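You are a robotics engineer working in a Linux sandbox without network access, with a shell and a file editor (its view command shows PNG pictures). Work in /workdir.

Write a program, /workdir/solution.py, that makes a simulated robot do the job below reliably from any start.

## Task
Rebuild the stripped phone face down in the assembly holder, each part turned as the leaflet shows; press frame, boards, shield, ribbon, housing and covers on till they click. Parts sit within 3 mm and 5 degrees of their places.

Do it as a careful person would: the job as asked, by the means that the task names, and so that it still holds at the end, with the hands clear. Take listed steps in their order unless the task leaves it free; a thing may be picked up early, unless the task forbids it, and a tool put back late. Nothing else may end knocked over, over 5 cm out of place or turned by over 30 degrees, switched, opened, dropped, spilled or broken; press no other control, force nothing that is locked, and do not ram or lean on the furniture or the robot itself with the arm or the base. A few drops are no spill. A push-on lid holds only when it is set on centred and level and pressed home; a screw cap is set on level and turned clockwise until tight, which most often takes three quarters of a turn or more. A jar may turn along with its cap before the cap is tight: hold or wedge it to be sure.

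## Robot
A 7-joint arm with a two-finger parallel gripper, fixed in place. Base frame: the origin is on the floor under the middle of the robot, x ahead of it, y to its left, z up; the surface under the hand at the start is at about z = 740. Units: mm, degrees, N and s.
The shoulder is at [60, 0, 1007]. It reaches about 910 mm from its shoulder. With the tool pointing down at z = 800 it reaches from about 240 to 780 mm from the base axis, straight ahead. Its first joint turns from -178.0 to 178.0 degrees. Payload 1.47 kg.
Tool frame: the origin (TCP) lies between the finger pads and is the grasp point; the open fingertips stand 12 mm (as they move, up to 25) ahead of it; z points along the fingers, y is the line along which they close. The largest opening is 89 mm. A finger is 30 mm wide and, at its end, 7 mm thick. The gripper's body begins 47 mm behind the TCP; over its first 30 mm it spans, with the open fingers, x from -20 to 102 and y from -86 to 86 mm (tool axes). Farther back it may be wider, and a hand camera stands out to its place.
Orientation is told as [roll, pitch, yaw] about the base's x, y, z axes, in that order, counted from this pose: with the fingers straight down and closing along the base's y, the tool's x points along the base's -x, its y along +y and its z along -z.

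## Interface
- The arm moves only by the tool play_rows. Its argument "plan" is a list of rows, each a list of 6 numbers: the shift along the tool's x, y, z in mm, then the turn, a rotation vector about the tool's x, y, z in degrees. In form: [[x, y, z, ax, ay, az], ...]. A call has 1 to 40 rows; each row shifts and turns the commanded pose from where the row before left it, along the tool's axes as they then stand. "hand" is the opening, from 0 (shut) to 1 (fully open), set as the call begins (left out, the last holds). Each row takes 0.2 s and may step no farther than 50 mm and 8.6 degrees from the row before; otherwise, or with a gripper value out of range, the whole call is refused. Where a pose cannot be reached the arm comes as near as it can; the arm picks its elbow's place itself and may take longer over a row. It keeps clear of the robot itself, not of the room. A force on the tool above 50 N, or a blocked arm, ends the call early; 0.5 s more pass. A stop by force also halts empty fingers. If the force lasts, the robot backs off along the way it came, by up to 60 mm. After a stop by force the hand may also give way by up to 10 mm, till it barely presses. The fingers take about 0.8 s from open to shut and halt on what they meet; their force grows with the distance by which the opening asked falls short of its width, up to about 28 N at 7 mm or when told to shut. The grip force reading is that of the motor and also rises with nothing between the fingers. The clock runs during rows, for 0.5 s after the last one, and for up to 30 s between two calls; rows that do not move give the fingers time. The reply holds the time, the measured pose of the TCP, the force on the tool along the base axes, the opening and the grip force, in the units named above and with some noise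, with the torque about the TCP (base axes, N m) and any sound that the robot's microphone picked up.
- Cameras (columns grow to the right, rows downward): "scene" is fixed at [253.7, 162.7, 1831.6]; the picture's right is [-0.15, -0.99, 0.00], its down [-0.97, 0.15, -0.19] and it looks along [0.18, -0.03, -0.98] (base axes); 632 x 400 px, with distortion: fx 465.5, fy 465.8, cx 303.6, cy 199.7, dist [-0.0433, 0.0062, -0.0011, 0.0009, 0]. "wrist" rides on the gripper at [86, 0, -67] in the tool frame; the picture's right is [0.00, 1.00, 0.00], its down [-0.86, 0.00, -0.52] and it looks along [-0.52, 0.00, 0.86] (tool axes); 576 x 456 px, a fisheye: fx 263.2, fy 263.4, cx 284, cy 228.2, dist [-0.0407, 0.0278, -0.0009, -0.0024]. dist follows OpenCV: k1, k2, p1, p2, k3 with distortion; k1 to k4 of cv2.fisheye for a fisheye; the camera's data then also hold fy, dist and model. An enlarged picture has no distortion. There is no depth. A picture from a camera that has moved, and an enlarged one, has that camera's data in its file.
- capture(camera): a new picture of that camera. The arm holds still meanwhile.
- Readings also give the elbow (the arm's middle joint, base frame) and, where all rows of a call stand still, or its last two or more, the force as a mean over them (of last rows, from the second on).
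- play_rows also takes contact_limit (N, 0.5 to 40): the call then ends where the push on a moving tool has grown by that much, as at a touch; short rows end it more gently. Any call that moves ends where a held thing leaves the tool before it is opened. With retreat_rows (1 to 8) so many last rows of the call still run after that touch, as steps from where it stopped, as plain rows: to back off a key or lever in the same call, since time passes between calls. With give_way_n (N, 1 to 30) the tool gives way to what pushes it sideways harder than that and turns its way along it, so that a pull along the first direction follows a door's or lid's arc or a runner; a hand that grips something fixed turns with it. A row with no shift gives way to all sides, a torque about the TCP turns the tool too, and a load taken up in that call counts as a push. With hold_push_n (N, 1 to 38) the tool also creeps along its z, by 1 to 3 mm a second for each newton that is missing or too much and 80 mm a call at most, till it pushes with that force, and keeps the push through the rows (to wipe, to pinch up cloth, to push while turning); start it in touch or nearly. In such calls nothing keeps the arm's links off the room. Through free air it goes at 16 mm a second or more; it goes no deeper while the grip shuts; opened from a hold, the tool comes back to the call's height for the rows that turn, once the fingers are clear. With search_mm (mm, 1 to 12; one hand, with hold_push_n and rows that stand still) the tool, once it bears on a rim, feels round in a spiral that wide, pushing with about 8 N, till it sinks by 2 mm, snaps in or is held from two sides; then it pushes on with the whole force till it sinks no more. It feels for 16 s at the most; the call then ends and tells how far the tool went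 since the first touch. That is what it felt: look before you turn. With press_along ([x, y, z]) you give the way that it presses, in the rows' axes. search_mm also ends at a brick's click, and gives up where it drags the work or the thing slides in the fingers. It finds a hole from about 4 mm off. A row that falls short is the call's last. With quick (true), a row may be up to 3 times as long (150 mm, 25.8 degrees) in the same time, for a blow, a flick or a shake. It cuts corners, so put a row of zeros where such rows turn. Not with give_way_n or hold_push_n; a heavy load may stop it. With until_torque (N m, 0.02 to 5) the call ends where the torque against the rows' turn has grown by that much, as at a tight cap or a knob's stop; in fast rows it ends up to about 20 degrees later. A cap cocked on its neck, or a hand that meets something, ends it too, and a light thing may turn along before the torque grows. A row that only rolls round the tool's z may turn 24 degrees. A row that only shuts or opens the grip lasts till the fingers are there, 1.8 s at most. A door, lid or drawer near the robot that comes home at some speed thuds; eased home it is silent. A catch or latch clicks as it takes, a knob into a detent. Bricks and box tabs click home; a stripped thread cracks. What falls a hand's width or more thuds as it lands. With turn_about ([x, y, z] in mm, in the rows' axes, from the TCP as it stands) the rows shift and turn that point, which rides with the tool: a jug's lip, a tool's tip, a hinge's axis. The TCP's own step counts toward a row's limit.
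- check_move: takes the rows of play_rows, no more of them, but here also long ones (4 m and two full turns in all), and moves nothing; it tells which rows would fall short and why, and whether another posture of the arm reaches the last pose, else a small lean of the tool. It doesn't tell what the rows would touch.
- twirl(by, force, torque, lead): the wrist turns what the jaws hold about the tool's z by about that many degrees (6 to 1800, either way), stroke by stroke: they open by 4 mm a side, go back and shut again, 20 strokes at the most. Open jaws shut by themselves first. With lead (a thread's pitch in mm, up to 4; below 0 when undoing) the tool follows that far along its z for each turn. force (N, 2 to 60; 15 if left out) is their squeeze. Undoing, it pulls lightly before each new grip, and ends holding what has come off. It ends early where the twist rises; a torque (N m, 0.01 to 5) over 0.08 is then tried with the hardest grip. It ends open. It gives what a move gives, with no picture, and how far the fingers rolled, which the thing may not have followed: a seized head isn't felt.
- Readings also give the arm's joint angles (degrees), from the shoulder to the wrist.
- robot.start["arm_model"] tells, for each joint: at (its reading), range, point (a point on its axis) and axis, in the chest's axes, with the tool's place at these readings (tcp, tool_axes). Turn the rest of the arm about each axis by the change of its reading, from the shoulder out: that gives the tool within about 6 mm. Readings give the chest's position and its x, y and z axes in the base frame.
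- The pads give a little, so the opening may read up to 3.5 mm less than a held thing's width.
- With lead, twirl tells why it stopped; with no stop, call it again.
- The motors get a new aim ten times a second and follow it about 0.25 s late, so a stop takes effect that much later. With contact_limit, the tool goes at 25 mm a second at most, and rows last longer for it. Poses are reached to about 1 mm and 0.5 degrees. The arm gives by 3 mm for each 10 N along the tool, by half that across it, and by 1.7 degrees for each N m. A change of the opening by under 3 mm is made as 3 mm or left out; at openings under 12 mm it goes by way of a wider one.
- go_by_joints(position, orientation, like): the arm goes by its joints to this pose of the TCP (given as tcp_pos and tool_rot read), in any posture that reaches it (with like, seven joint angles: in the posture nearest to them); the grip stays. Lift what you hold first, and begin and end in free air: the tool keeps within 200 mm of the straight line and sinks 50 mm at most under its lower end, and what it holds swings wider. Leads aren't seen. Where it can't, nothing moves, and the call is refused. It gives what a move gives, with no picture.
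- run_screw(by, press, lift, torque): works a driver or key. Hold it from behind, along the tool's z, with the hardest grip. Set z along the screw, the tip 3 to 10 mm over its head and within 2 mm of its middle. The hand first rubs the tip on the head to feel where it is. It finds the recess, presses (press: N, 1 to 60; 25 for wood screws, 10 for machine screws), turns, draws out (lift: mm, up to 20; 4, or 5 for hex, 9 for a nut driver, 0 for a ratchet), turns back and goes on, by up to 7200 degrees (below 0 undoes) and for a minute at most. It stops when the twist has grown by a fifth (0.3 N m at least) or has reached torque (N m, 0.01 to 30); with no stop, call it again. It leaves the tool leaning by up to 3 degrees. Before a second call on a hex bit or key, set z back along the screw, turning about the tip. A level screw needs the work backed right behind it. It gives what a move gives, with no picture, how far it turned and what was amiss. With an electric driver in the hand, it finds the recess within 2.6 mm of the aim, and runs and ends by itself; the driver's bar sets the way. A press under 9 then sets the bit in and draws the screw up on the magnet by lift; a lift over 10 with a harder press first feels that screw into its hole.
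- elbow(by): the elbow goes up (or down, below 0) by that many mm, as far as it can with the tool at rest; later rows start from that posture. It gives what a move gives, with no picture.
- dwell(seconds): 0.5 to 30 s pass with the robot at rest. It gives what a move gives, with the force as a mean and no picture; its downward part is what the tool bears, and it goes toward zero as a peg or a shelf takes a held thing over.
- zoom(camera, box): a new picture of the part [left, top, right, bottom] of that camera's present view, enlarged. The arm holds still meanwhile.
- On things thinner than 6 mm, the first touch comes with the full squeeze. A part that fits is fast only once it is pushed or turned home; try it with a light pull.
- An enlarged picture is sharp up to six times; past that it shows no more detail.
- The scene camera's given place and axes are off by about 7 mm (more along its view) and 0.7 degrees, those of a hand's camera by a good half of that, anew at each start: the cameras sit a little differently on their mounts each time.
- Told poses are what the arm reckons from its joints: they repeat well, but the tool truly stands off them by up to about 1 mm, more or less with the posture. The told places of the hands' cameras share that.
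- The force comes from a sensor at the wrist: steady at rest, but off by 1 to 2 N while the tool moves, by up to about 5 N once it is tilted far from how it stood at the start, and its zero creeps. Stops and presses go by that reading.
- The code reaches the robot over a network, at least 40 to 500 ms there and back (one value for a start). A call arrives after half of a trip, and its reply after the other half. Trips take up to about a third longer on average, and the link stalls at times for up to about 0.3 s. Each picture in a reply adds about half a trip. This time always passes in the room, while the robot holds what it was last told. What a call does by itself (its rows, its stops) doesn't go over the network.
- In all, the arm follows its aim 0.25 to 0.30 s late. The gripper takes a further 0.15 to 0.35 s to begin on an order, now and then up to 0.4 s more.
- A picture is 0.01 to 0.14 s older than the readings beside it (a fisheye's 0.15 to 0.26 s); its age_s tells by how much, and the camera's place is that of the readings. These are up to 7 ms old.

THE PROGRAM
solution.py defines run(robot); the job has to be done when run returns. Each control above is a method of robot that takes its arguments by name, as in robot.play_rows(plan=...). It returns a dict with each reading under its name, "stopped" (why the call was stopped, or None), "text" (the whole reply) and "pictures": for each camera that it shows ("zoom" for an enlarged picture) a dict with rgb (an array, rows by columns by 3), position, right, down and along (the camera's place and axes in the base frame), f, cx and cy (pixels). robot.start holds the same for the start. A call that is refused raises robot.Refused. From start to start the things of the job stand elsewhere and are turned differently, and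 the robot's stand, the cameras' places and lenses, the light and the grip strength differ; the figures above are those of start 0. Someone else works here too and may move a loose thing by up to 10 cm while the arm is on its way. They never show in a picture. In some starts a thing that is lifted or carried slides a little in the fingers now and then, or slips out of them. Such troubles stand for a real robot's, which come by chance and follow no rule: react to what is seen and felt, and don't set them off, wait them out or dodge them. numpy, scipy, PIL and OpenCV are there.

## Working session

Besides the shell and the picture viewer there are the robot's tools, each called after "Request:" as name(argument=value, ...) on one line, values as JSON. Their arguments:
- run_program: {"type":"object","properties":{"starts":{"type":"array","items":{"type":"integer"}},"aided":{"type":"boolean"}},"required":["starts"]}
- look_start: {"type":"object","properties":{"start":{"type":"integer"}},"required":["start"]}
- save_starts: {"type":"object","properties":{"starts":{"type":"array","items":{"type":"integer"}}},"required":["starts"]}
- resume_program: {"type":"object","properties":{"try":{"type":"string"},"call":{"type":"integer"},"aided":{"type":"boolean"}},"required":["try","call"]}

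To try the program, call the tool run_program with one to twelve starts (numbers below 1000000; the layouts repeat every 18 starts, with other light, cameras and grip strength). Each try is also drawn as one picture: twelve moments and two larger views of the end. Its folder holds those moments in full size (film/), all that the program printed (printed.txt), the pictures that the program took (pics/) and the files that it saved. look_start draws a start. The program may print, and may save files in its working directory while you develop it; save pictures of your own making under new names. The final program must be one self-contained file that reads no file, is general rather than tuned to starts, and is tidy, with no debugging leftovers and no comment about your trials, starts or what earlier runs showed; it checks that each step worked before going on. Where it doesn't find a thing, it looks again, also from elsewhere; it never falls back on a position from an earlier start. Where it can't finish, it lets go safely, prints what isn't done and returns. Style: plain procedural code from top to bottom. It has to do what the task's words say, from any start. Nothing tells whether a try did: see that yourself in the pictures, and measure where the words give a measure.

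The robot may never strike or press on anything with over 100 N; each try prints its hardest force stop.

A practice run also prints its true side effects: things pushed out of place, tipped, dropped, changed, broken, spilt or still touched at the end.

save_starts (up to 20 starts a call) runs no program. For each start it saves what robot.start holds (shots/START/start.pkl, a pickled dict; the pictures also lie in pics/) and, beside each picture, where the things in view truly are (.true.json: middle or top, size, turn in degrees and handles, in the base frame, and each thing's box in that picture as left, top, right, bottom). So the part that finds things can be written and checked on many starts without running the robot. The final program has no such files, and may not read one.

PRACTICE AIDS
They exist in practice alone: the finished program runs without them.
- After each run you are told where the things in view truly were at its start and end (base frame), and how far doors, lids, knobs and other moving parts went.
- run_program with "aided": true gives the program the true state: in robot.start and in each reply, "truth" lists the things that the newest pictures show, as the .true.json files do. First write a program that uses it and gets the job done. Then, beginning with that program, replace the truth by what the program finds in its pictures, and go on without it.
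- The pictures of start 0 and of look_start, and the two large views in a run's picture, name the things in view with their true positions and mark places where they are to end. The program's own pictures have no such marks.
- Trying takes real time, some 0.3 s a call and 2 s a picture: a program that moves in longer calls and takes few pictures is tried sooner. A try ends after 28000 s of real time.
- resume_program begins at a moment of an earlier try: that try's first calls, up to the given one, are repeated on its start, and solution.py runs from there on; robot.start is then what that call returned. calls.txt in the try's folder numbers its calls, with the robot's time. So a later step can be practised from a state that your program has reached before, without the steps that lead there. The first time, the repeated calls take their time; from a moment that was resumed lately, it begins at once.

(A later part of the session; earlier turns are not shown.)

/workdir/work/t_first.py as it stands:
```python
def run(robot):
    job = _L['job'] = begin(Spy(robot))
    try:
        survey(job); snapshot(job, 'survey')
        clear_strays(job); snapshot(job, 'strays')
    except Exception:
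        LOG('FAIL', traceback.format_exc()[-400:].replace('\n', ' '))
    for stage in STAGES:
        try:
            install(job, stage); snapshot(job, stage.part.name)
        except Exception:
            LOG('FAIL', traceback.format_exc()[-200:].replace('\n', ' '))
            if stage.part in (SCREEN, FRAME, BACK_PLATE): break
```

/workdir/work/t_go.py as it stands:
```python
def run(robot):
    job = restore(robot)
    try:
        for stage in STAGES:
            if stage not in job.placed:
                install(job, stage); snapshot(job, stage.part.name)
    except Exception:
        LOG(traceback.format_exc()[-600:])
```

View /workdir/work/t.png

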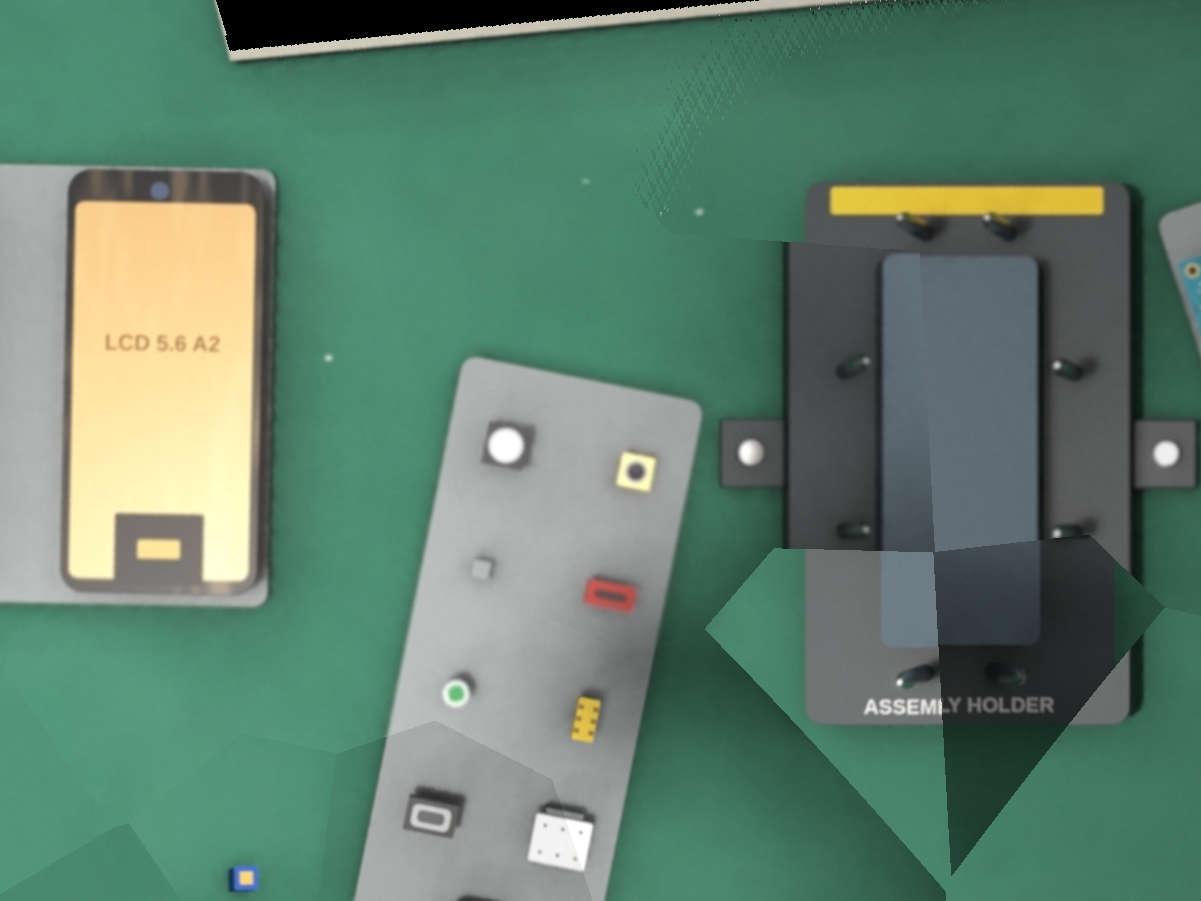

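```bash
cd /workdir && wc -l src/*.py work/t_log.py work/t_first.py work/t_go.py && cat src/a_head.py src/a_math.py src/b_parts.py
```

```text
   25 src/a_head.py
   80 src/a_math.py
   97 src/b_parts.py
  138 src/c_geo.py
  249 src/d_vision.py
  166 src/e_survey.py
  354 src/f_handle.py
   10 src/g_run.py
   36 work/t_log.py
   13 work/t_first.py
    8 work/t_go.py
 1176 total
"""Rebuilds the stripped phone in the assembly holder, part by part, as the leaflet shows.

Poses are 4 x 4 matrices in the base frame (mm, degrees). A part's frame lies in the middle of its
top face, with y toward the phone's top end. The hand's frame lies at the TCP, with x along the
line on which the fingers close, y toward the wrist camera and z up.
"""
from types import SimpleNamespace

import cv2
import numpy as np
from scipy.spatial.transform import Rotation

TABLE = 740.0
SHOULDER = np.array([60.0, 0.0])
TOOL_DOWN = np.diag([-1.0, 1.0, -1.0])
HAND_TO_TOOL = np.array([[0, 1, 0, 0], [1, 0, 0, 0], [0, 0, -1, 0], [0, 0, 0, 1.0]])
FULL_OPENING = 89.0
# How far the fingertips stand ahead of the TCP at each opening.
LEAD = np.array([(0, 24.6), (5.6, 25.0), (11.9, 25.4), (19.9, 25.55), (30.4, 25.1), (45.5, 23.8),
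                 (60.9, 21.5), (72.8, 18.5), (89.2, 12.6)])
PAD_HEIGHT = 8.0


class Trouble(Exception):
    """A step can't be finished."""


# ---------------------------------------------------------------- geometry

def pose(x=0.0, y=0.0, z=0.0, yaw=0.0, pitch=0.0, roll=0.0):
    out = np.eye(4)
    out[:3, :3] = Rotation.from_euler("xyz", [pitch, roll, yaw], degrees=True).as_matrix()
    out[:3, 3] = x, y, z
    return out


def nudge(six):
    """The pose of a small shift (mm) and turn (rotation vector, radians)."""
    out = np.eye(4)
    out[:3, :3] = Rotation.from_rotvec(six[3:]).as_matrix()
    out[:3, 3] = six[:3]
    return out


def turn_of(frame):
    return Rotation.from_matrix(frame[:3, :3]).as_rotvec()


def inverse(frame):
    return np.linalg.inv(frame)


def apply(frame, points):
    return np.asarray(points, float) @ frame[:3, :3].T + frame[:3, 3]


def wrap(angle, period=360.0):
    return (angle + period / 2) % period - period / 2


def yaw_of(frame):
    return np.degrees(np.arctan2(frame[1, 0], frame[0, 0]))


def tilt_of(frame):
    return np.degrees(np.arccos(min(1.0, frame[2, 2])))


def level(frame):
    return pose(*frame[:3, 3], yaw_of(frame))


def at_height(frame, z):
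    out = frame.copy()
    out[2, 3] = z
    return out


def raised(frame, by):
    return at_height(frame, frame[2, 3] + by)


def apart(a, b):
    """The level distance between two poses."""
    return float(np.linalg.norm(a[:2, 3] - b[:2, 3]))


def corners(xs, ys, zs):
    return np.array([(x, y, z) for x in xs for y in ys for z in zs], float)


def polar(frame):
    """Bearing and distance from the shoulder, and the hand's twist from camera outward."""
    dx, dy = frame[:2, 3] - SHOULDER
    bearing = np.degrees(np.arctan2(dy, dx))
    return bearing, np.hypot(dx, dy), wrap(yaw_of(frame) + 90 - bearing)


def from_polar(bearing, radius, twist, z):
    x, y = SHOULDER + radius * np.array([np.cos(np.radians(bearing)), np.sin(np.radians(bearing))])
    return pose(x, y, z, bearing + twist - 90)


def lead(opening):
    return float(np.interp(opening, LEAD[:, 0], LEAD[:, 1]))


# ---------------------------------------------------------------- the parts

BLACK, DARK, GREY, SILVER = (28, 29, 31), (58, 60, 64), (102, 106, 112), (200, 203, 204)
GOLD, ORANGE, TEAL, BLUE = (210, 170, 85), (225, 130, 45), (50, 150, 178), (38, 58, 140)


def box(colour, x, y, width, length, radius=0.0, z=0.0, wall=0.0):
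    """A rounded outline at height z, with a wall down from it outside (> 0) or inside (< 0)."""
    return SimpleNamespace(colour=colour, middle=np.array([x, y], float), radius=radius, z=z, wall=wall,
                           half=np.array([width, length]) / 2)


def disc(colour, x, y, diameter, z=0.0):
    return box(colour, x, y, diameter, diameter, diameter / 2, z)


def lens(y, ring, glass, pupil):
    return [disc(GREY, 0, y, ring, 0.1), disc(BLACK, 0, y, glass, 0.15), disc(BLUE, 0, y, pupil, 0.2)]


def part(name, colour, size, radius, period, marks, studs=()):
    """A part's looks from above, which repeat each time it turns by period degrees, and its pins."""
    body = box(colour, 0, 0, size[0], size[1], radius, 0.0, size[2])
    return SimpleNamespace(name=name, size=np.array(size, float), outlines=[body] + marks, period=period,
                           studs=list(studs))


HOLDER = part("assembly holder", DARK, (110, 184, 10), 6, 360, [
    box((230, 190, 40), 0, 85.4, 92, 9, 0, 0.1), box((90, 108, 126), 0, 0, 52, 130, 4, PAD_HEIGHT)], [
    disc(GREY, x * side, y * end, 8, 22.5) for x, y in ((36.3, 27), (14, 74.3)) for side in (-1, 1) for end in (-1, 1)])
SCREEN = part("screen", DARK, (66, 142, 1.6), 8, 360, [
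    box(GOLD, 0, -3, 60, 126, 3, 0.2), box(DARK, 0, -56, 30, 24, 1, 0.2), box(GOLD, 0, -56, 14, 6, 0, 0.3),
    disc(BLUE, -2, 64, 6, 0.2)])
POCKETS = [(-22, 59, 14.8, 14.8), (-22, 41, 11.8, 11.8), (-2, 62, 8.8, 8.8), (18, 62, 16.8, 8.8),
           (-20.5, -61.5, 17.8, 11.8), (-6, -60.5, 7.8, 14.8)]
FRAME = part("frame", DARK, (66, 142, 4.3), 8, 360, [
    box(SILVER, 0, 0, 63, 139, 6.5, 0, -1), box(SILVER, 0, -9, 56.8, 66.8, 0.5, -1, -2),
    box(SILVER, 9, 40.5, 42.7, 27.7, 1.2, -1), box(SILVER, 15, -57.5, 30.7, 21.7, 1.2, -1),
    disc(DARK, -24, -49.2, 9.75, -1)] + [box(DARK, *pocket, 0.5, -1) for pocket in POCKETS], [
    disc(GOLD, x, y, 3, 1.3) for x, y in ((-8, 50), (26, 50), (4, -51), (26, -64))])
LARGE_BOARD = part("large board", TEAL, (42, 27, 1.2), 1, 360, [
    disc(GOLD, -17, 9.5, 4.6), disc(GOLD, 17, 9.5, 4.6), box(DARK, -4, -2, 14, 11, 0, 1.0, 1.0),
    box(DARK, 11.5, 2, 7, 6, 0, 0.75), box(SILVER, 13, -9.5, 9, 4, 0, 0.55)])
SMALL_BOARD = part("small board", TEAL, (30, 21, 1.2), 1, 360, [
    disc(GOLD, -11, 6.5, 4.6), disc(GOLD, 11, -6.5, 4.6), box(SILVER, 7, 7.5, 9, 4, 0, 0.55),
    box(SILVER, -4.4, -7, 8.4, 6.8, 0, 2.7)])
GOLD_CAMERA = part("gold camera", GOLD, (11, 11, 5.6), 0.5, 90, lens(0, 7.7, 5.8, 2.6))
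LARGE_CAMERA = part("large camera", DARK, (14, 14, 5.8), 0.5, 90, lens(0, 11.2, 8.56, 3.75))
EAR_SPEAKER = part("ear speaker", (170, 50, 47), (16, 8, 4.6), 0.5, 180, [box(DARK, 0, 0, 11, 3, 1.5, 0.2)])
SELFIE_CAMERA = part("selfie camera", BLUE, (8, 8, 5), 0.5, 90, [box(GOLD, 0, 0, 4.5, 4.5, 0, 0.2)])
JACK = part("headphone jack", (205, 175, 40), (7, 14, 5.3), 0.5, 180, [
    box((130, 95, 30), x, y, 1.65, 1.65, 0, 0.1) for x in (-2.42, 2.42) for y in (-4, 0, 4)])
LOUDSPEAKER = part("loudspeaker", DARK, (17, 11, 5), 0.5, 180, [
    box(SILVER, 0, 0, 13.1, 7.6, 2.2, 0.2), box(DARK, 0, 0, 9, 4, 1.7, 0.2)])
MOTOR = part("vibration motor", SILVER, (9, 9, 4.4), 4.5, 1, [disc((60, 165, 90), 0, 0, 6, 0.2)])
BATTERY = part("battery", SILVER, (56, 66, 4.9), 1.5, 360, [
    box(DARK, 0, 28, 55, 9, 1, 0.1), box(ORANGE, -16, 29.2, 12, 6.5, 0, 0.2)])
SHIELD = part("shield", SILVER, (19, 16, 2.9), 1, 180, [
    disc(DARK, x, y, 0.85) for x in (-6, 0, 6) for y in (-4.5, 4.5)])
RIBBON = part("ribbon", SILVER, (10, 87, 1.2), 1.2, 180, [box(ORANGE, 0, 0, 10, 75)])
HOUSING = part("housing", DARK, (66, 142, 1.2), 8, 360, [
    box(None, -22, 50, 15, 33, 2.5), box(None, 0, -9.5, 60, 70, 2.5), box(DARK, 12, 48, 26.8, 22.8, 2, 0.1),
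    box(DARK, 12, 48, 20.3, 16.3, 1, 0.1), box(GREY, 0, -58, 40, 9, 2, 0.1)])
BACK_PLATE = part("back plate", (97, 131, 162), (66, 142, 1), 8, 360, [box(None, -22, 50, 15, 33, 2.4, 0, -1)])
LENS_COVER = part("lens cover", BLACK, (19, 37, 2.2), 4, 180, lens(9, 11.24, 8.56, 3.75) + lens(-9, 11.24, 8.56, 3.75))


def stage(thing, on, x, y, top, depth=3.7, press=()):
    """A part's place: by what it is aligned, and where its top lies over the holder's pad.

    The fingertips reach depth below its top. press lists the spots at which it is pushed home.
    """
    return SimpleNamespace(part=thing, on=on, seat=pose(x, y, top), depth=depth, press=press)


DECK = 5.2
STAGES = [
    stage(SCREEN, HOLDER, 0, 0, 1.6, 5.0),
    stage(FRAME, HOLDER, 0, 0, DECK + 1, 6.0, [(0, 0)]),
    stage(LARGE_BOARD, FRAME, 9, 40.5, DECK + 1.2, press=[(-2, 0)]),
    stage(SMALL_BOARD, FRAME, 15, -57.5, DECK + 1.2, press=[(-4.4, 3.5)]),
    stage(GOLD_CAMERA, FRAME, -22, 41, DECK + 3.8),
    stage(LARGE_CAMERA, FRAME, -22, 59, DECK + 3.8),
    stage(EAR_SPEAKER, FRAME, 18, 62, DECK + 2.9),
    stage(SELFIE_CAMERA, FRAME, -2, 62, DECK + 3.4),
    stage(MOTOR, FRAME, -24, -49.2, DECK + 2.9),
    stage(LOUDSPEAKER, FRAME, -20.5, -61.5, DECK + 3.2),
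    stage(JACK, FRAME, -6, -60.5, DECK + 3.4),
    stage(BATTERY, FRAME, 0, -9, DECK + 2.9, 4.2),
    stage(SHIELD, FRAME, 5, 38.5, DECK + 4.1, 4.2, [(0, 0)]),
    stage(RIBBON, FRAME, 22, -9.5, DECK + 3.8, 4.0, [(1.5, 0), (1.5, 36), (1.5, -36)]),
    stage(HOUSING, HOLDER, 0, 0, DECK + 6.1, 4.5, [(0, 42), (0, -50)]),
    stage(BACK_PLATE, HOLDER, 0, 0, DECK + 7.4, 4.0, [(0, 0)]),
    stage(LENS_COVER, BACK_PLATE, -22, 50, DECK + 9.7, 4.0, [(0, 0)]),
]
```

```bash
cd /workdir && cat src/c_geo.py src/d_vision.py
```

```text
# ---------------------------------------------------------------- the arm

def note(job, reply):
    """Keeps the readings of a reply."""
    tool = np.eye(4)
    tool[:3, :3] = pose(0, 0, 0, *np.array(reply["tool_rot"])[[2, 0, 1]])[:3, :3] @ TOOL_DOWN
    tool[:3, 3] = reply["tcp_pos"] + job.bias
    job.hand = tool @ HAND_TO_TOOL
    job.opening = reply["opening"]
    job.reply = reply
    return reply


def path(start, end, step, turn):
    """Poses from start to end, round the shoulder and never through the wrist's end stop."""
    def numbers(frame):
        return np.r_[polar(frame), frame[2, 3], turn_of(inverse(level(frame)) @ frame)]

    a, b = numbers(start), numbers(end)
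    d = b - a
    length = np.linalg.norm([np.radians(d[0]) * max(a[1], b[1]), d[1], d[3]])
    angle = abs(d[0] + d[2]) + np.degrees(np.linalg.norm(d[4:]))
    count = int(np.ceil(max(length / step, angle / turn, 1e-3)))
    pace = np.ones(count) if count < 3 else np.r_[0.3, 0.7, np.ones(count - 1), 0.7, 0.3]
    stages = [a + d * share for share in np.cumsum(pace) / pace.sum()]
    return [from_polar(*s[:4]) @ nudge(np.r_[0, 0, 0, s[4:]]) for s in stages]


def rows_for(start, poses):
    """The rows that lead through the poses, in the tenths that the arm takes, and where each ends."""
    rows, ends = [], [start]
    for target in poses:
        step = HAND_TO_TOOL @ inverse(ends[-1]) @ target @ HAND_TO_TOOL
        shift, turn = step[:3, 3].round(1), np.degrees(turn_of(step)).round(1)
        rows.append(np.r_[shift, turn].tolist())
        ends.append(ends[-1] @ HAND_TO_TOOL @ nudge(np.r_[shift, np.radians(turn)]) @ HAND_TO_TOOL)
    return rows, ends


def stopping_point(job, ends):
    """Where along the rows the commanded pose was left by a stop."""
    points = [a @ nudge(share * np.r_[(inverse(a) @ b)[:3, 3], turn_of(inverse(a) @ b)])
              for a, b in zip(ends, ends[1:]) for share in np.linspace(0, 1, 11)]
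    nearest = min(points, key=lambda point: np.linalg.norm(point[:3] - job.hand[:3]))
    return nearest if "row's line" in job.reply["stopped"] else job.hand.copy()


def move(job, *targets, step=45.0, turn=8.0, rest=1, opening=None, **options):
    """Takes the hand through the targets. Returns False where it was stopped or fell short."""
    poses, last = [], job.aim
    for target in targets:
        poses += ([last] if poses else []) + path(last, target, step, turn)
        last = target
    poses += [last] * rest
    if opening is not None:
        options["hand"] = float(np.clip(opening / FULL_OPENING, 0, 1))
    for first in range(0, len(poses), 40):
        rows, ends = rows_for(job.aim, poses[first:first + 40])
        if note(job, job.robot.play_rows(plan=rows, **options))["stopped"]:
            job.aim = stopping_point(job, ends)
            return False
        job.aim = ends[-1]
    if np.linalg.norm(job.hand[:3, 3] - job.aim[:3, 3]) > 15:
        job.aim = job.hand.copy()
        return False
    return True


def touch(job, target, force=2.0, step=1.5):
    """Creeps toward the target till the hand meets something. Returns the height there, or None."""
    move(job, target, step=step, rest=0, contact_limit=force)
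    return job.hand[2, 3] if job.reply["stopped"] else None


def take_posture(job, target):
    """Goes by the joints to the posture with the elbow up and the wrist midway in its range."""
    tool = target @ HAND_TO_TOOL
    angles = Rotation.from_matrix(tool[:3, :3] @ TOOL_DOWN).as_euler("xyz", degrees=True)
    bearing, _, twist = polar(target)
    note(job, job.robot.go_by_joints(position=(tool[:3, 3] - job.bias).tolist(), orientation=angles.tolist(),
                                     like=[float(bearing), 10, 0, 100, 0, 60, float(-twist)]))
    job.aim = job.hand.copy()


# ---------------------------------------------------------------- pictures

def camera_of(picture):
    out = np.eye(4)
    axes = np.stack([picture["right"], picture["down"], picture["along"]], 1)
    out[:3, :3] = Rotation.from_matrix(axes).as_matrix()
    out[:3, 3] = picture["position"]
    return out


def camera_pose(job, view):
    return view.told @ job.mount


def project(job, view, points):
    local = apply(inverse(camera_pose(job, view)), points)
    return view.centre + view.f * local[..., :2] / np.maximum(local[..., 2:], 1.0)


def look(job, points):
    """An enlarged wrist picture that holds these points, or None where they are out of view."""
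    fisheye = job.fisheye
    local = apply(inverse(job.hand @ job.nominal @ job.mount), points)
    off_axis = np.maximum(np.linalg.norm(local[:, :2], axis=1), 1e-6)
    angle = np.arctan2(off_axis, local[:, 2])
    bent = angle * np.polyval(np.r_[fisheye["dist"][::-1], 1], angle ** 2)
    pixels = [fisheye["cx"], fisheye["cy"]] + fisheye["f"] * local[:, :2] * (bent / off_axis)[:, None]
    limit = np.array(fisheye["rgb"].shape[1::-1]) - 1
    low, high = np.clip(pixels.min(0), 0, limit), np.clip(pixels.max(0), 0, limit)
    if (high - low).min() < 4:
        return None
    half = np.maximum((high - low) / 2, [48, 36])
    middle = np.clip((high + low) / 2, half, limit - half)
    window = [int(round(v)) for v in np.r_[middle - half, middle + half]]
    picture = job.robot.zoom(camera="wrist", box=window)["pictures"]["zoom"]
    view = SimpleNamespace(rgb=picture["rgb"], told=camera_of(picture), f=picture["f"],
                           centre=np.array([picture["cx"], picture["cy"]]), reading=job.hand.copy(),
                           opening=job.opening)
    view.hand = view.told @ inverse(job.nominal)
    blot_hand(job, view)
    return view


def match_readings(job, views):
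    """Finds the camera's told place on the hand, and the offset of the hand's readings from it."""
    slopes = np.vstack([np.c_[view.reading[:3, :2], np.eye(3)] for view in views])
    gaps = np.concatenate([view.hand[:3, 3] - view.reading[:3, 3] for view in views])
    shift, bias = np.split(np.linalg.lstsq(slopes, gaps, rcond=None)[0], [2])
    job.nominal[:2, 3] += shift
    job.bias += bias
    job.aim[:3, 3] += bias
    job.hand[:3, 3] += bias


def blot(job, view, frame, xs, ys, zs):
    """Marks what a block hides in the picture."""
    pixels = np.clip(project(job, view, apply(frame, corners(xs, ys, zs))), -2e4, 2e4)
    cv2.fillConvexPoly(view.free, cv2.convexHull(pixels.astype(np.int32)), 0)


def blot_hand(job, view):
    view.free = np.ones(view.rgb.shape[:2], np.uint8)
    half, hand = view.opening / 2, view.hand @ pose(job.midline, 0, -lead(view.opening))
    for side in (-1, 1):
        blot(job, view, hand, side * np.array([half - 0.6, half + 8.5]), (-16, 14), (0, 42))
        blot(job, view, hand, side * np.array([half + 5, half + 16]), (-12, 12), (16, 42))
    view.free[max(0, int(view.centre[1] + view.f * np.tan(np.radians(26)))):] = 0


# ---------------------------------------------------------------- finding a part roughly

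def trace(outline, step):
    """Points along a rounded outline, and the outward normals there."""
    radius, inner = outline.radius, outline.half - outline.radius
    points, normals = [], []
    for quarter in range(4):
        normal = np.array([np.cos(quarter * np.pi / 2), np.sin(quarter * np.pi / 2)]).round()
        along = np.array([-normal[1], normal[0]])
        half = max(abs(along) @ inner - 0.2, 0)
        count = int(np.ceil(2 * half / step))
        for share in (np.arange(count) + 0.5) / max(count, 1):
            points.append(normal * (abs(normal) @ inner + radius) + along * half * (2 * share - 1))
            normals.append(normal)
        count = int(np.ceil(np.pi / 2 * radius / step)) if radius > 0.7 or not inner.any() else 0
        for angle in (quarter + (np.arange(count) + 0.5) / max(count, 1)) * np.pi / 2:
            normals.append(np.array([np.cos(angle), np.sin(angle)]))
            points.append(inner * (normal + along) + radius * normals[-1])
    return np.array(points) + outline.middle, np.array(normals)


def edge_model(outlines, step):
    """Rows of point, normal, the side from which it shows (0 for any) and the outline's number."""
    rows = []
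    for number, outline in enumerate(outlines):
        points, normals = trace(outline, step)
        feet = [(outline.z - abs(outline.wall), np.sign(outline.wall))] if outline.wall else []
        for z, side in [(outline.z, 0)] + feet:
            fill = np.ones((len(points), 1))
            rows.append(np.hstack([points, z * fill, normals, 0 * fill, side * fill, number * fill]))
    return np.vstack(rows)


def depth_inside(outline, points):
    """How far the points lie inside an outline (below 0 outside it)."""
    beyond = np.abs(points[..., :2] - outline.middle) - outline.half + outline.radius
    return outline.radius - np.linalg.norm(np.maximum(beyond, 0), axis=-1) - np.minimum(beyond.max(-1), 0)


def colour_model(thing, blur):
    """Points spread over a part's top, and the colours that they should show."""
    across = [np.linspace(-half + blur, half - blur, 23) for half in thing.size[:2] / 2]
    points = corners(*across, [0])
    colours, solid = np.zeros((len(points), 3)), depth_inside(thing.outlines[0], points) > 0.9 * blur
    for outline in thing.outlines:
        depth = depth_inside(outline, points)
        if outline.colour is None:
            solid &= depth < -blur
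        else:
            cover = np.clip(0.5 + depth / blur / 2, 0, 1)[:, None]
            colours = colours * (1 - cover) + cover * outline.colour
            points[depth > 0, 2] = outline.z
    return points[solid], colours[solid]


def likeness(seen, wanted):
    """How alike two lists of colours are (1 at the most), whatever the exposure."""
    def features(colours):
        red, green, blue = (colours / (colours.mean() + 25)).T
        shade = (red + green + blue) / 3
        return np.r_[shade - shade.mean(), red - green, blue - green]

    a, b, noise = features(seen.astype(float)), features(wanted), len(seen) * 0.13 ** 2
    return (a @ b + noise) / np.sqrt((a @ a + noise) * (b @ b + noise))


def facing(model, eye):
    """Which of the model's points show from an eye, given in the model's frame."""
    toward = eye - model[:, :3]
    slope = (toward * model[:, 3:6]).sum(1) / toward[:, 2]
    return (model[:, 6] == 0) | (slope * model[:, 6] > 0.3)


def plan_view(job, views, plane, half, scale, sharp=False):
    """The plane seen from above: its colours, and a field of the directions of its edges."""
    size = (2 * np.ceil(np.array(half) * scale)).astype(int) + 1
    to_plane = np.array([[1, 0, -(size[0] // 2)], [0, 1, -(size[1] // 2)], [0, 0, scale]])
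    colours = np.zeros((size[1], size[0], 3), np.uint8)
    field = np.zeros((size[1], size[0], 2), np.float32)
    best = np.zeros((size[1], size[0]), np.float32)
    for view in views:
        local = inverse(camera_pose(job, view)) @ plane
        pinhole = np.array([[view.f, 0, view.centre[0]], [0, view.f, view.centre[1]], [0, 0, 1]])
        warp = pinhole @ local[:3, [0, 1, 3]] @ to_plane
        flags = cv2.INTER_LINEAR | cv2.WARP_INVERSE_MAP
        blur = max(0.3, 0.4 * view.f / max(local[2, 3], 50) / scale)
        rgb = cv2.warpPerspective(cv2.GaussianBlur(view.rgb, (0, 0), blur), warp, tuple(size), flags=flags,
                                  borderMode=cv2.BORDER_REPLICATE)
        inside = cv2.distanceTransform(np.pad(view.free, 1), cv2.DIST_L1, 3)[1:-1, 1:-1]
        inside = cv2.warpPerspective(inside, warp, tuple(size), flags=flags)
        shade = cv2.GaussianBlur(np.log(rgb.astype(np.float32) + 40), (0, 0), 0.7)
        gx, gy = cv2.Sobel(shade, -1, 1, 0, scale=0.125), cv2.Sobel(shade, -1, 0, 1, scale=0.125)
        xx, yy, xy = (gx * gx).sum(2), (gy * gy).sum(2), (gx * gy).sum(2)
        strongest = (cv2.dilate(xx + yy, np.ones((3, 3))) if sharp else xx + yy) + 0.03 ** 2
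        better = inside > best
        field[better] = (np.dstack([xx - yy, 2 * xy]) / strongest[..., None])[better]
        colours[better], best[better] = rgb[better], inside[better]
    return colours, field, best > 0


def search(job, views, thing, plane, reach, swing, scale, count=1):
    """The best matches (score, pose) of a part within reach (mm) and swing (degrees) of a pose."""
    radius = np.linalg.norm(thing.size[:2]) / 2
    margin = int(np.ceil((radius + 5) * scale))
    near, sharp = np.max(reach) < 60, np.max(reach) < 2
    colours, field, seen = plan_view(job, views, plane, np.ones(2) * reach + margin / scale, scale, sharp)
    eye = apply(inverse(plane), camera_pose(job, views[0])[:3, 3])

    def cells_of(points):
        flat = points[:, :2] + (points[:, :2] - eye[:2]) * points[:, 2:] / (eye[2] - points[:, 2:])
        return np.round(flat * scale).astype(int)

    model = edge_model([o for o in thing.outlines if o.half.min() * scale > 1.4 and (near or o.z < 4)], 0.7 / scale)
    swing = min(swing, thing.period / 2)
    steps = int(np.ceil(2 * swing / np.degrees((1.0 if sharp else 1.8) / (radius * scale))))
    best, best_yaw = np.float32(-1), 0.0
    for yaw in ((np.arange(steps) + 0.5) / steps * 2 - 1) * swing:
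        turned = pose(yaw=yaw)
        shown = model[facing(model, apply(inverse(turned), eye)) & (near | (model[:, 6] == 0))]
        cells = np.clip(cells_of(apply(turned, shown[:, :3])) + margin, 0, 2 * margin)
        nx, ny, _ = apply(turned, shown[:, 3:6]).T
        number = shown[:, 7].astype(int)
        weights = np.bincount(number)[number] ** -0.3
        template = np.zeros((2 * margin + 1, 2 * margin + 1, 2), np.float32)
        np.add.at(template, (cells[:, 1], cells[:, 0]),
                  np.c_[nx * nx - ny * ny, 2 * nx * ny] * (weights / weights.sum())[:, None])
        score = cv2.matchTemplate(field, template, cv2.TM_CCORR)
        best, best_yaw = np.maximum(best, score), np.where(score > best, yaw, best_yaw)
    peaks = np.argwhere(best >= cv2.dilate(best, np.ones((3 if near else margin // 6 * 2 + 3,) * 2)))
    spots, wanted = colour_model(thing, max(0.5, 1.1 / scale))
    found = []
    for row, column in peaks[np.argsort(-best[tuple(peaks.T)])[:300]]:
        x, y = (np.array([column, row]) - np.array(best.shape[::-1]) // 2) / scale
        local = pose(x, y, 0, best_yaw[row, column])
        limit = np.array(seen.shape[::-1]) - 1
        cells = tuple(np.clip(cells_of(apply(local, spots)) + limit // 2, 0, limit).T[::-1])
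        shown = seen[cells]
        if shown.mean() > 0.15:
            score = best[row, column] / max(shown.mean(), 0.7) * likeness(colours[cells][shown], wanted[shown])
            found.append((score, plane @ local))
    return sorted(found, key=lambda match: -match[0])[:count]


def spot(job, view, thing, guess, reach, swing):
    """The best match (score, pose) near a guess, to a fraction of a millimetre."""
    radius = np.linalg.norm(thing.size[:2]) / 2
    stages = [(1.8, max(1.0, 60 / radius), min(5.0, 240 / radius))]
    if reach > 2:
        stages.insert(0, (reach, swing, min(3.0, 70 / radius)))
    score = 0.0
    for reach, swing, scale in stages:
        matches = search(job, [view], thing, guess, reach, swing, scale)
        if not matches:
            return 0.0, guess
        score, guess = max(score, matches[0][0]), matches[0][1]
    return score, guess


# ---------------------------------------------------------------- measuring a part closely

def find_edges(job, view, model, frame, reach):
    """Looks across each edge of the model for the picture's edge, within reach (mm).

    Returns the model rows that should show, whether each was found, and for each the pixel where
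    it lies, the direction across it, and the pixels to a millimetre in that direction.
    """
    model = model[facing(model, apply(inverse(frame), camera_pose(job, view)[:3, 3]))]
    pixels = project(job, view, apply(frame, model[:, :3]))
    cells = np.round(pixels).astype(int)
    inside = ((cells > 3) & (cells < np.array(view.free.shape[::-1]) - 4)).all(1)
    inside[inside] = view.free[cells[inside, 1], cells[inside, 0]] > 0
    model, pixels = model[inside], pixels[inside]
    if not len(model):
        return model, np.zeros(0, bool), pixels, pixels, np.zeros(0)
    along = project(job, view, apply(frame, model[:, :3] + 0.1 * np.cross([0, 0, 1], model[:, 3:6]))) - pixels
    along /= np.linalg.norm(along, axis=1)[:, None]
    across = np.c_[along[:, 1], -along[:, 0]]
    outward = project(job, view, apply(frame, model[:, :3] + 0.1 * model[:, 3:6])) - pixels
    scale = np.abs((outward * across).sum(1)) / 0.1
    span = int(np.ceil(2 * reach * np.median(scale))) + 8
    offsets = np.arange(-span, span + 1) / 2
    spots = (pixels[:, None, None] + across[:, None, None] * offsets[:, None, None]
             + along[:, None, None] * np.array([-2.0, -1, 0, 1, 2])[:, None])
    spots = spots.reshape(len(model), -1, 2).astype(np.float32)
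    profile = cv2.remap(view.rgb.astype(np.float32), spots[..., 0], spots[..., 1], cv2.INTER_LINEAR,
                        borderMode=cv2.BORDER_REPLICATE).reshape(len(model), -1, 5, 3).mean(2)
    rise = np.linalg.norm(profile[:, 6:] + profile[:, 5:-1] + profile[:, 4:-2]
                          - profile[:, 2:-4] - profile[:, 1:-5] - profile[:, :-6], axis=2) / 3
    before, middle, after, offsets = rise[:, :-2], rise[:, 1:-1], rise[:, 2:], offsets[4:-4]
    width = np.maximum(reach * scale, 1.2)[:, None]
    merit = (np.sqrt(middle) * (middle >= np.maximum(before, after)) * (middle > 8)
             * np.exp(-(offsets / width) ** 2) * (np.abs(offsets) < 1.2 * width))
    pick = np.arange(len(model)), merit.argmax(1)
    curve = np.minimum(before[pick] - 2 * middle[pick] + after[pick], -1e-6)
    offset = offsets[pick[1]] + np.clip(0.25 * (before[pick] - after[pick]) / curve, -0.5, 0.5)
    return model, merit[pick] > 0, pixels + across * offset[:, None], across, scale


def misfit(job, view, frame, edges):
    """How far the found edges lie from the model (mm), and how that varies with part and camera."""
    model, found, pixels, across, scale = (item[edges[1]] for item in edges)
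    to_camera = inverse(camera_pose(job, view)) @ frame
    local = apply(to_camera, model[:, :3])
    rays = local[:, :2] / local[:, 2:]
    error = ((pixels - view.centre - view.f * rays) * across).sum(1) / scale
    slope = np.c_[across, -(across * rays).sum(1)] * (view.f / local[:, 2] / scale)[:, None]
    own = slope @ to_camera[:3, :3]
    return error, np.c_[own, np.cross(model[:, :3], own)], -np.c_[slope, np.cross(local, slope)]


def refine(job, views, outlines, guess, spread, reach=0.8):
    """Fits a pose to the pictures. spread tells how far off the guess may be, along and about its axes.

    Returns the pose and the share of the model's edges that the pictures bear out.
    """
    model = edge_model(outlines, np.clip(sum(o.half.sum() for o in outlines) / 150, 0.25, 1.2))
    prior = np.r_[spread[:3], np.radians(spread[3:])] ** -2.0
    frame, share = guess, 0.0
    for width in np.geomspace(reach, 0.3, 5):
        edges = [find_edges(job, view, model, frame, width) for view in views]
        for _ in range(4):
            fits = [misfit(job, view, frame, found) for view, found in zip(views, edges)]
            error, slopes = np.concatenate([fit[0] for fit in fits]), np.vstack([fit[1] for fit in fits])
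            if len(error) < 12:
                return guess, 0.0
            weights = 1 / (1 + (error / (0.4 * width)) ** 2) * min(1, 60 / len(error)) / (0.2 * width) ** 2
            drift = inverse(guess) @ frame
            pull = prior * np.r_[drift[:3, 3], turn_of(drift)]
            step = np.linalg.solve(slopes.T * weights @ slopes + np.diag(prior), slopes.T @ (weights * error) - pull)
            frame = frame @ nudge(step)
        share = (np.abs(error - slopes @ step) < 0.25).sum() / sum(len(found[0]) for found in edges)
    return frame, share
```

```bash
cd /workdir && cat src/e_survey.py src/g_run.py work/t_log.py work/t_first.py work/t_go.py work/mk.sh work/resume.py
```

```text
# ---------------------------------------------------------------- the lie of the land

def overview(job, bearing):
    """Looks at a sector of the table from high up."""
    move(job, at_height(level(job.aim), max(job.aim[2, 3], TABLE + 150)),
         from_polar(bearing, 480, 0, TABLE + 330) @ pose(pitch=13), rest=2, opening=FULL_OPENING)
    ground = from_polar(bearing, 0, 0, TABLE + 15)
    tiles = [((-240, 5), (500, 770)), ((-5, 240), (500, 770)), ((-170, 5), (230, 510)), ((-5, 170), (230, 510))]
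    views = [look(job, apply(ground, corners(xs, ys, [0]))) for xs, ys in tiles]
    job.sectors[bearing] = [view for view in views if view]


def candidates(job, thing, z, count=4):
    """Where a part may lie, by the overviews, the likeliest first."""
    scale = min(1.6, 36 / (np.linalg.norm(thing.size[:2]) / 2))
    found = []
    for bearing, views in job.sectors.items():
        found += search(job, views, thing, from_polar(bearing, 510, 0, z), (250, 280), 180, scale, count)
    kept = []
    for score, frame in sorted(found, key=lambda match: -match[0]):
        if all(apart(frame, other) > 15 for _, other in kept):
            kept.append((score, frame))
    return kept[:count]


def find_holder(job):
    """Sweeps the table till the holder shows, and then covers the rests on both its sides."""
    best = (0.0, None)
    for bearing in (0, 32, 64, -32, 96, -64):
        overview(job, bearing)
        plane = from_polar(bearing, 510, 0, TABLE + 10)
        best = max([best] + search(job, job.sectors[bearing], HOLDER, plane, (250, 280), 180, 0.4),
                   key=lambda match: match[0])
        if best[0] > 0.5:
            break
    if best[0] < 0.3:
        raise Trouble("the assembly holder wasn't found")
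    job.holder = best[1]
    for bearing in (32, 64, 96, 0, -32, -64):
        if bearing not in job.sectors and abs(bearing - polar(job.holder)[0]) < 60:
            overview(job, bearing)


def table_map(job, half, scale):
    """Where the overviews show the bare green table, and where they show anything, round the holder."""
    views = [view for sector in job.sectors.values() for view in sector]
    colours, _, seen = plan_view(job, views, at_height(level(job.holder), TABLE), (half, half), scale)
    red, green, blue = np.moveaxis(colours.astype(float), 2, 0)
    return seen & (green > 1.2 * red) & (green > 0.98 * blue), seen


def find_leaflet(job):
    """Finds the foot of the leaflet, which leans back behind the holder, and blots out its drawings."""
    half, scale = 600, 0.25
    bare, seen = table_map(job, half, scale)
    paper = np.where(bare, -1, seen).astype(np.float32)
    y, x = np.mgrid[-45:46:4, -242:243:4]
    template = np.where((np.abs(x) < 210) & (y > 0), 1.0, -1.0 * (y < 12) * (y > -25)).astype(np.float32)
    middle, best = half * scale, (-np.inf, None)
    for yaw in np.arange(-50, 50.1, 1.5):
        turned = cv2.warpAffine(paper, cv2.getRotationMatrix2D((middle, middle), yaw, 1), paper.shape[::-1])
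        score = cv2.filter2D(turned, -1, template, borderType=cv2.BORDER_CONSTANT) / np.abs(template).sum()
        score[:int(middle + 95 * scale)] = -1
        _, top, _, (column, row) = cv2.minMaxLoc(score)
        if top > best[0]:
            best = top, pose(yaw=yaw) @ pose((column - middle) / scale, (row - middle) / scale)
    job.leaflet = at_height(level(job.holder), TABLE) @ best[1] @ pose(pitch=60) if best[0] > 0.5 else None
    return best[0]


def hide_leaflet(job):
    if job.leaflet is not None:
        for view in [view for sector in job.sectors.values() for view in sector]:
            blot(job, view, job.leaflet, (-215, 215), (8, 305), [0])


def clear_of_leaflet(job, hand):
    if job.leaflet is None:
        return True
    body = np.vstack([corners((-35, 35), (104,), (45, 110)), corners((-88, 88), (-25, 25), (45, 110)),
                      corners((-55, 55), (-15, 15), [-25])])
    x, y, z = apply(inverse(job.leaflet) @ hand, body).T
    return not ((np.abs(x) < 235) & (y < 325) & (z < 12)).any()


def calibrate(job):
    """Finds how the wrist camera truly sits on the hand, from views of the holder all round."""
    facing_out = yaw_of(job.holder) - polar(job.holder)[0] + 90
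    views, frames = [], []
    for x, y, z, twist in ((0, -70, 170, 0), (45, -45, 125, 0), (20, -20, 140, -80), (-45, -45, 125, 0),
                           (-20, -20, 140, 80)):
        hand = level(job.holder) @ pose(x, y, z, twist - wrap(facing_out))
        if not clear_of_leaflet(job, hand):
            hand = raised(hand, 60)
        move(job, hand, rest=4)
        view = look(job, apply(job.holder, corners((-62, 62), (-100, 100), [0])))
        tries = [spot(job, view, HOLDER, raised(job.holder, dz), 20, 6) for dz in ((0,) if views else (-9, -3, 3, 9))]
        frame = max(tries, key=lambda match: match[0])[1]
        frame, _ = refine(job, [view], HOLDER.outlines, frame, (5, 5, 8, 1.5, 1.5, 3), 3.0)
        frame, share = refine(job, [view], HOLDER.outlines, frame, (5, 5, 8, 1.5, 1.5, 3))
        if share > 0.45:
            views.append(view)
            frames.append(frame)
            job.holder = frame
    if len(views) < 3:
        raise Trouble("the holder couldn't be measured")
    match_readings(job, views)
    job.log("bias", job.bias, job.nominal, [(v.told @ inverse(job.nominal))[:3, 3] - v.reading[:3, 3] - job.bias for v in views])
    model = edge_model(HOLDER.outlines, 1.2)
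    edges = [find_edges(job, view, model, frame, 0.4) for view, frame in zip(views, frames)]
    for width in (3, 3, 1, 1, 0.3, 0.3, 0.2, 0.2):
        fits = [misfit(job, view, job.holder, found) for view, found in zip(views, edges)]
        error, slopes = np.concatenate([f[0] for f in fits]), np.vstack([np.c_[f[1], f[2]] for f in fits])
        weights = 1 / (1 + (error / width) ** 2)
        error, weights = np.r_[error, TABLE + HOLDER.size[2] - job.holder[2, 3]], np.r_[weights, 100]
        slopes = np.vstack([slopes, np.eye(12)[2]])
        step = np.linalg.solve(slopes.T * weights @ slopes + 1e-2 * np.eye(12), slopes.T @ (weights * error))
        job.holder, job.mount = job.holder @ nudge(step[:6]), job.mount @ nudge(step[6:])
    job.log("calib", np.median(np.abs(error)), job.mount, job.holder, views=views, frame=job.holder, thing=HOLDER)


def feel_height(job):
    """Touches the holder's pad, and so ties the heights that the camera sees to the fingertips."""
    pad = raised(level(job.holder), PAD_HEIGHT)
    above = pad @ pose(z=lead(12))
    move(job, raised(above, 40), opening=12)
    move(job, raised(above, 8), rest=3)
    if touch(job, raised(above, -30)) is None:
        raise Trouble("the holder's pad wasn't felt")
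    offset = job.hand[2, 3] - lead(job.opening) - pad[2, 3]
    job.holder = raised(job.holder, offset)
    job.mount = inverse(job.nominal) @ pose(z=offset) @ job.nominal @ job.mount
    job.phone = raised(job.holder, PAD_HEIGHT)
    move(job, raised(above, 45))
    return offset


def covers(thing, frame, point, margin=0.0):
    """Whether a part that lies at this pose comes within margin of the point, seen from above."""
    return depth_inside(thing.outlines[0], apply(inverse(level(frame)), point)) > -margin


def list_guesses(job, things):
    """Lists where these parts may lie. A match that is just a detail of a larger thing counts less."""
    for thing in sorted(things, key=lambda item: -item.size[0] * item.size[1]):
        larger = [(HOLDER, job.holder)] + [
            (stage.part, job.guesses[stage.part.name][0]) for stage in STAGES
            if job.guesses.get(stage.part.name) and np.prod(stage.part.size[:2]) > np.prod(thing.size[:2])]
        matches = [(score * (0.6 if any(covers(*other, frame[:3, 3]) for other in larger) else 1.0), frame)
                   for score, frame in candidates(job, thing, TABLE + 16, 6)]
        matches.sort(key=lambda match: -match[0])
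        job.guesses[thing.name] = [frame for score, frame in matches[:4] if score > 0.5 * matches[0][0]]
        job.log("guesses", thing.name, [(round(float(s), 2), *f[:2, 3].round().tolist(), round(yaw_of(f))) for s, f in matches[:3]])


def survey(job):
    take_posture(job, from_polar(0, 480, 0, TABLE + 330))
    find_holder(job)
    find_leaflet(job)
    calibrate(job)
    job.log("felt", feel_height(job), job.mount, job.holder)
    job.log("leaflet", find_leaflet(job), job.leaflet)
    hide_leaflet(job)
    list_guesses(job, [stage.part for stage in STAGES])


# ---------------------------------------------------------------- the job

def begin(robot):
    job = SimpleNamespace(robot=robot, fisheye=robot.start["pictures"]["wrist"], mount=np.eye(4), sectors={},
                          guesses={}, homes={}, placed=[], leaflet=None, midline=0.0, bias=np.zeros(3), log=LOG)
    note(job, robot.start)
    job.nominal = inverse(job.hand) @ camera_of(job.fisheye)
    return job


import pickle, os, traceback, copy
np.set_printoptions(precision=2, suppress=True, linewidth=200)
_L = dict(job=None, n=0, calls=0, lines=[])
def _fmt(a):
    if isinstance(a, np.ndarray) and a.shape == (4, 4):
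        r = np.degrees(turn_of(inverse(level(a)) @ a))
        return '(%.2f %.2f %.2f | %.2f | %.1f %.1f)' % (*a[:3, 3], yaw_of(a), r[0], r[1])
    if isinstance(a, (float, np.floating)): return '%.2f' % a
    return str(a)
def LOG(*a, views=None, frame=None, thing=None):
    job = _L['job']; tag = ''
    if views is not None:
        _L['n'] += 1; tag = ' #%d' % _L['n']
        pickle.dump(dict(views=[vars(v) for v in views], frame=frame, thing=thing.name, mount=job.mount, what=a[0]), open('v%03d.pkl' % _L['n'], 'wb'))
    with open('log.txt', 'a') as f: f.write('%4d %5.0f ' % (_L['calls'], job.reply['t']) + ' '.join(_fmt(x) for x in a) + tag + '\n')
class Spy:
    def __init__(s, r): s.r = r; s.start = r.start; s.Refused = r.Refused
    def __getattr__(s, n):
        def f(**k):
            out = getattr(s.r, n)(**k); _L['calls'] += 1
            if 'tcp_pos' in out:
                job = _L['job']
                with open('moves.pkl', 'ab') as fh: pickle.dump((_L['calls'], n, k, getattr(job, 'aim', None), {a: b for a, b in out.items() if a not in ('pictures', 'truth')}), fh)
                extra = [l for l in out['text'].split('\n') if ':' not in l or l.split(':')[0] not in ('t', 'tcp_pos', 'tool_rot', 'ft_force', 'wrist_torque', 'opening', 'finger_force', 'joint angles', 'elbow', 'chest position', 'chest axes', "joints allow a turn about the tool's z of")]
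                extra = [l for l in extra if l and 'changed by as much as was asked' not in l and 'mean' not in l]
                if extra: LOG('TEXT', extra)
            return out
        return f
def snapshot(job, name):
    d = {k: v for k, v in vars(job).items() if k not in ('robot', 'log', 'reply')}
    d['placed'] = [s.part.name for s in d['placed']]
    if name != 'survey': d['sectors'] = {b: [] for b in d['sectors']}
    pickle.dump(d, open('job_%s.pkl' % name.replace(' ', '_'), 'wb'))
    LOG('SNAP', name)
def run(robot):
    job = _L['job'] = begin(Spy(robot))
    try:
        survey(job); snapshot(job, 'survey')
        clear_strays(job); snapshot(job, 'strays')
    except Exception:
        LOG('FAIL', traceback.format_exc()[-400:].replace('\n', ' '))
    for stage in STAGES:
        try:
            install(job, stage); snapshot(job, stage.part.name)
        except Exception:
            LOG('FAIL', traceback.format_exc()[-200:].replace('\n', ' '))
            if stage.part in (SCREEN, FRAME, BACK_PLATE): break
def run(robot):
    job = restore(robot)
    try:
        for stage in STAGES:
            if stage not in job.placed:
                install(job, stage); snapshot(job, stage.part.name)
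    except Exception:
        LOG(traceback.format_exc()[-600:])
#!/bin/bash
# usage: mk.sh [tail]   builds work/core.py, and solution.py = core + tail
cd /workdir; cat src/*.py > work/core.py
if [ -n "$1" ]; then cat work/core.py "$@" > solution.py; fi
"""usage: resume.py RUN NAME  -> writes work/t_state.py with the job state embedded"""
import sys,pickle,base64,zlib
sys.path.insert(0,'/workdir/work')
run,name=sys.argv[1:3]
d=pickle.load(open(f'/workdir/runs/{run}/job_{name}.pkl','rb'))
d['sectors']={b:[] for b in d['sectors']}
import numpy as np
d.setdefault('midline',0.0);d['fisheye']=dict(d['fisheye']);d['fisheye']['rgb']=np.zeros_like(d['fisheye']['rgb'])
open('/workdir/work/t_state.py','w').write('\nimport base64,zlib\n_STATE=pickle.loads(zlib.decompress(base64.b64decode(%r)))\n'%base64.b64encode(zlib.compress(pickle.dumps(d))).decode()+'''
def restore(robot):
    job = _L['job'] = SimpleNamespace(robot=Spy(robot), log=LOG, **_STATE)
    job.placed = [s for s in STAGES if s.part.name in job.placed]
    note(job, robot.start)
    return job
''')
for l in open(f'/workdir/runs/{run}/log.txt'):
    if 'SNAP '+name.replace('_',' ') in l: print(l)
```

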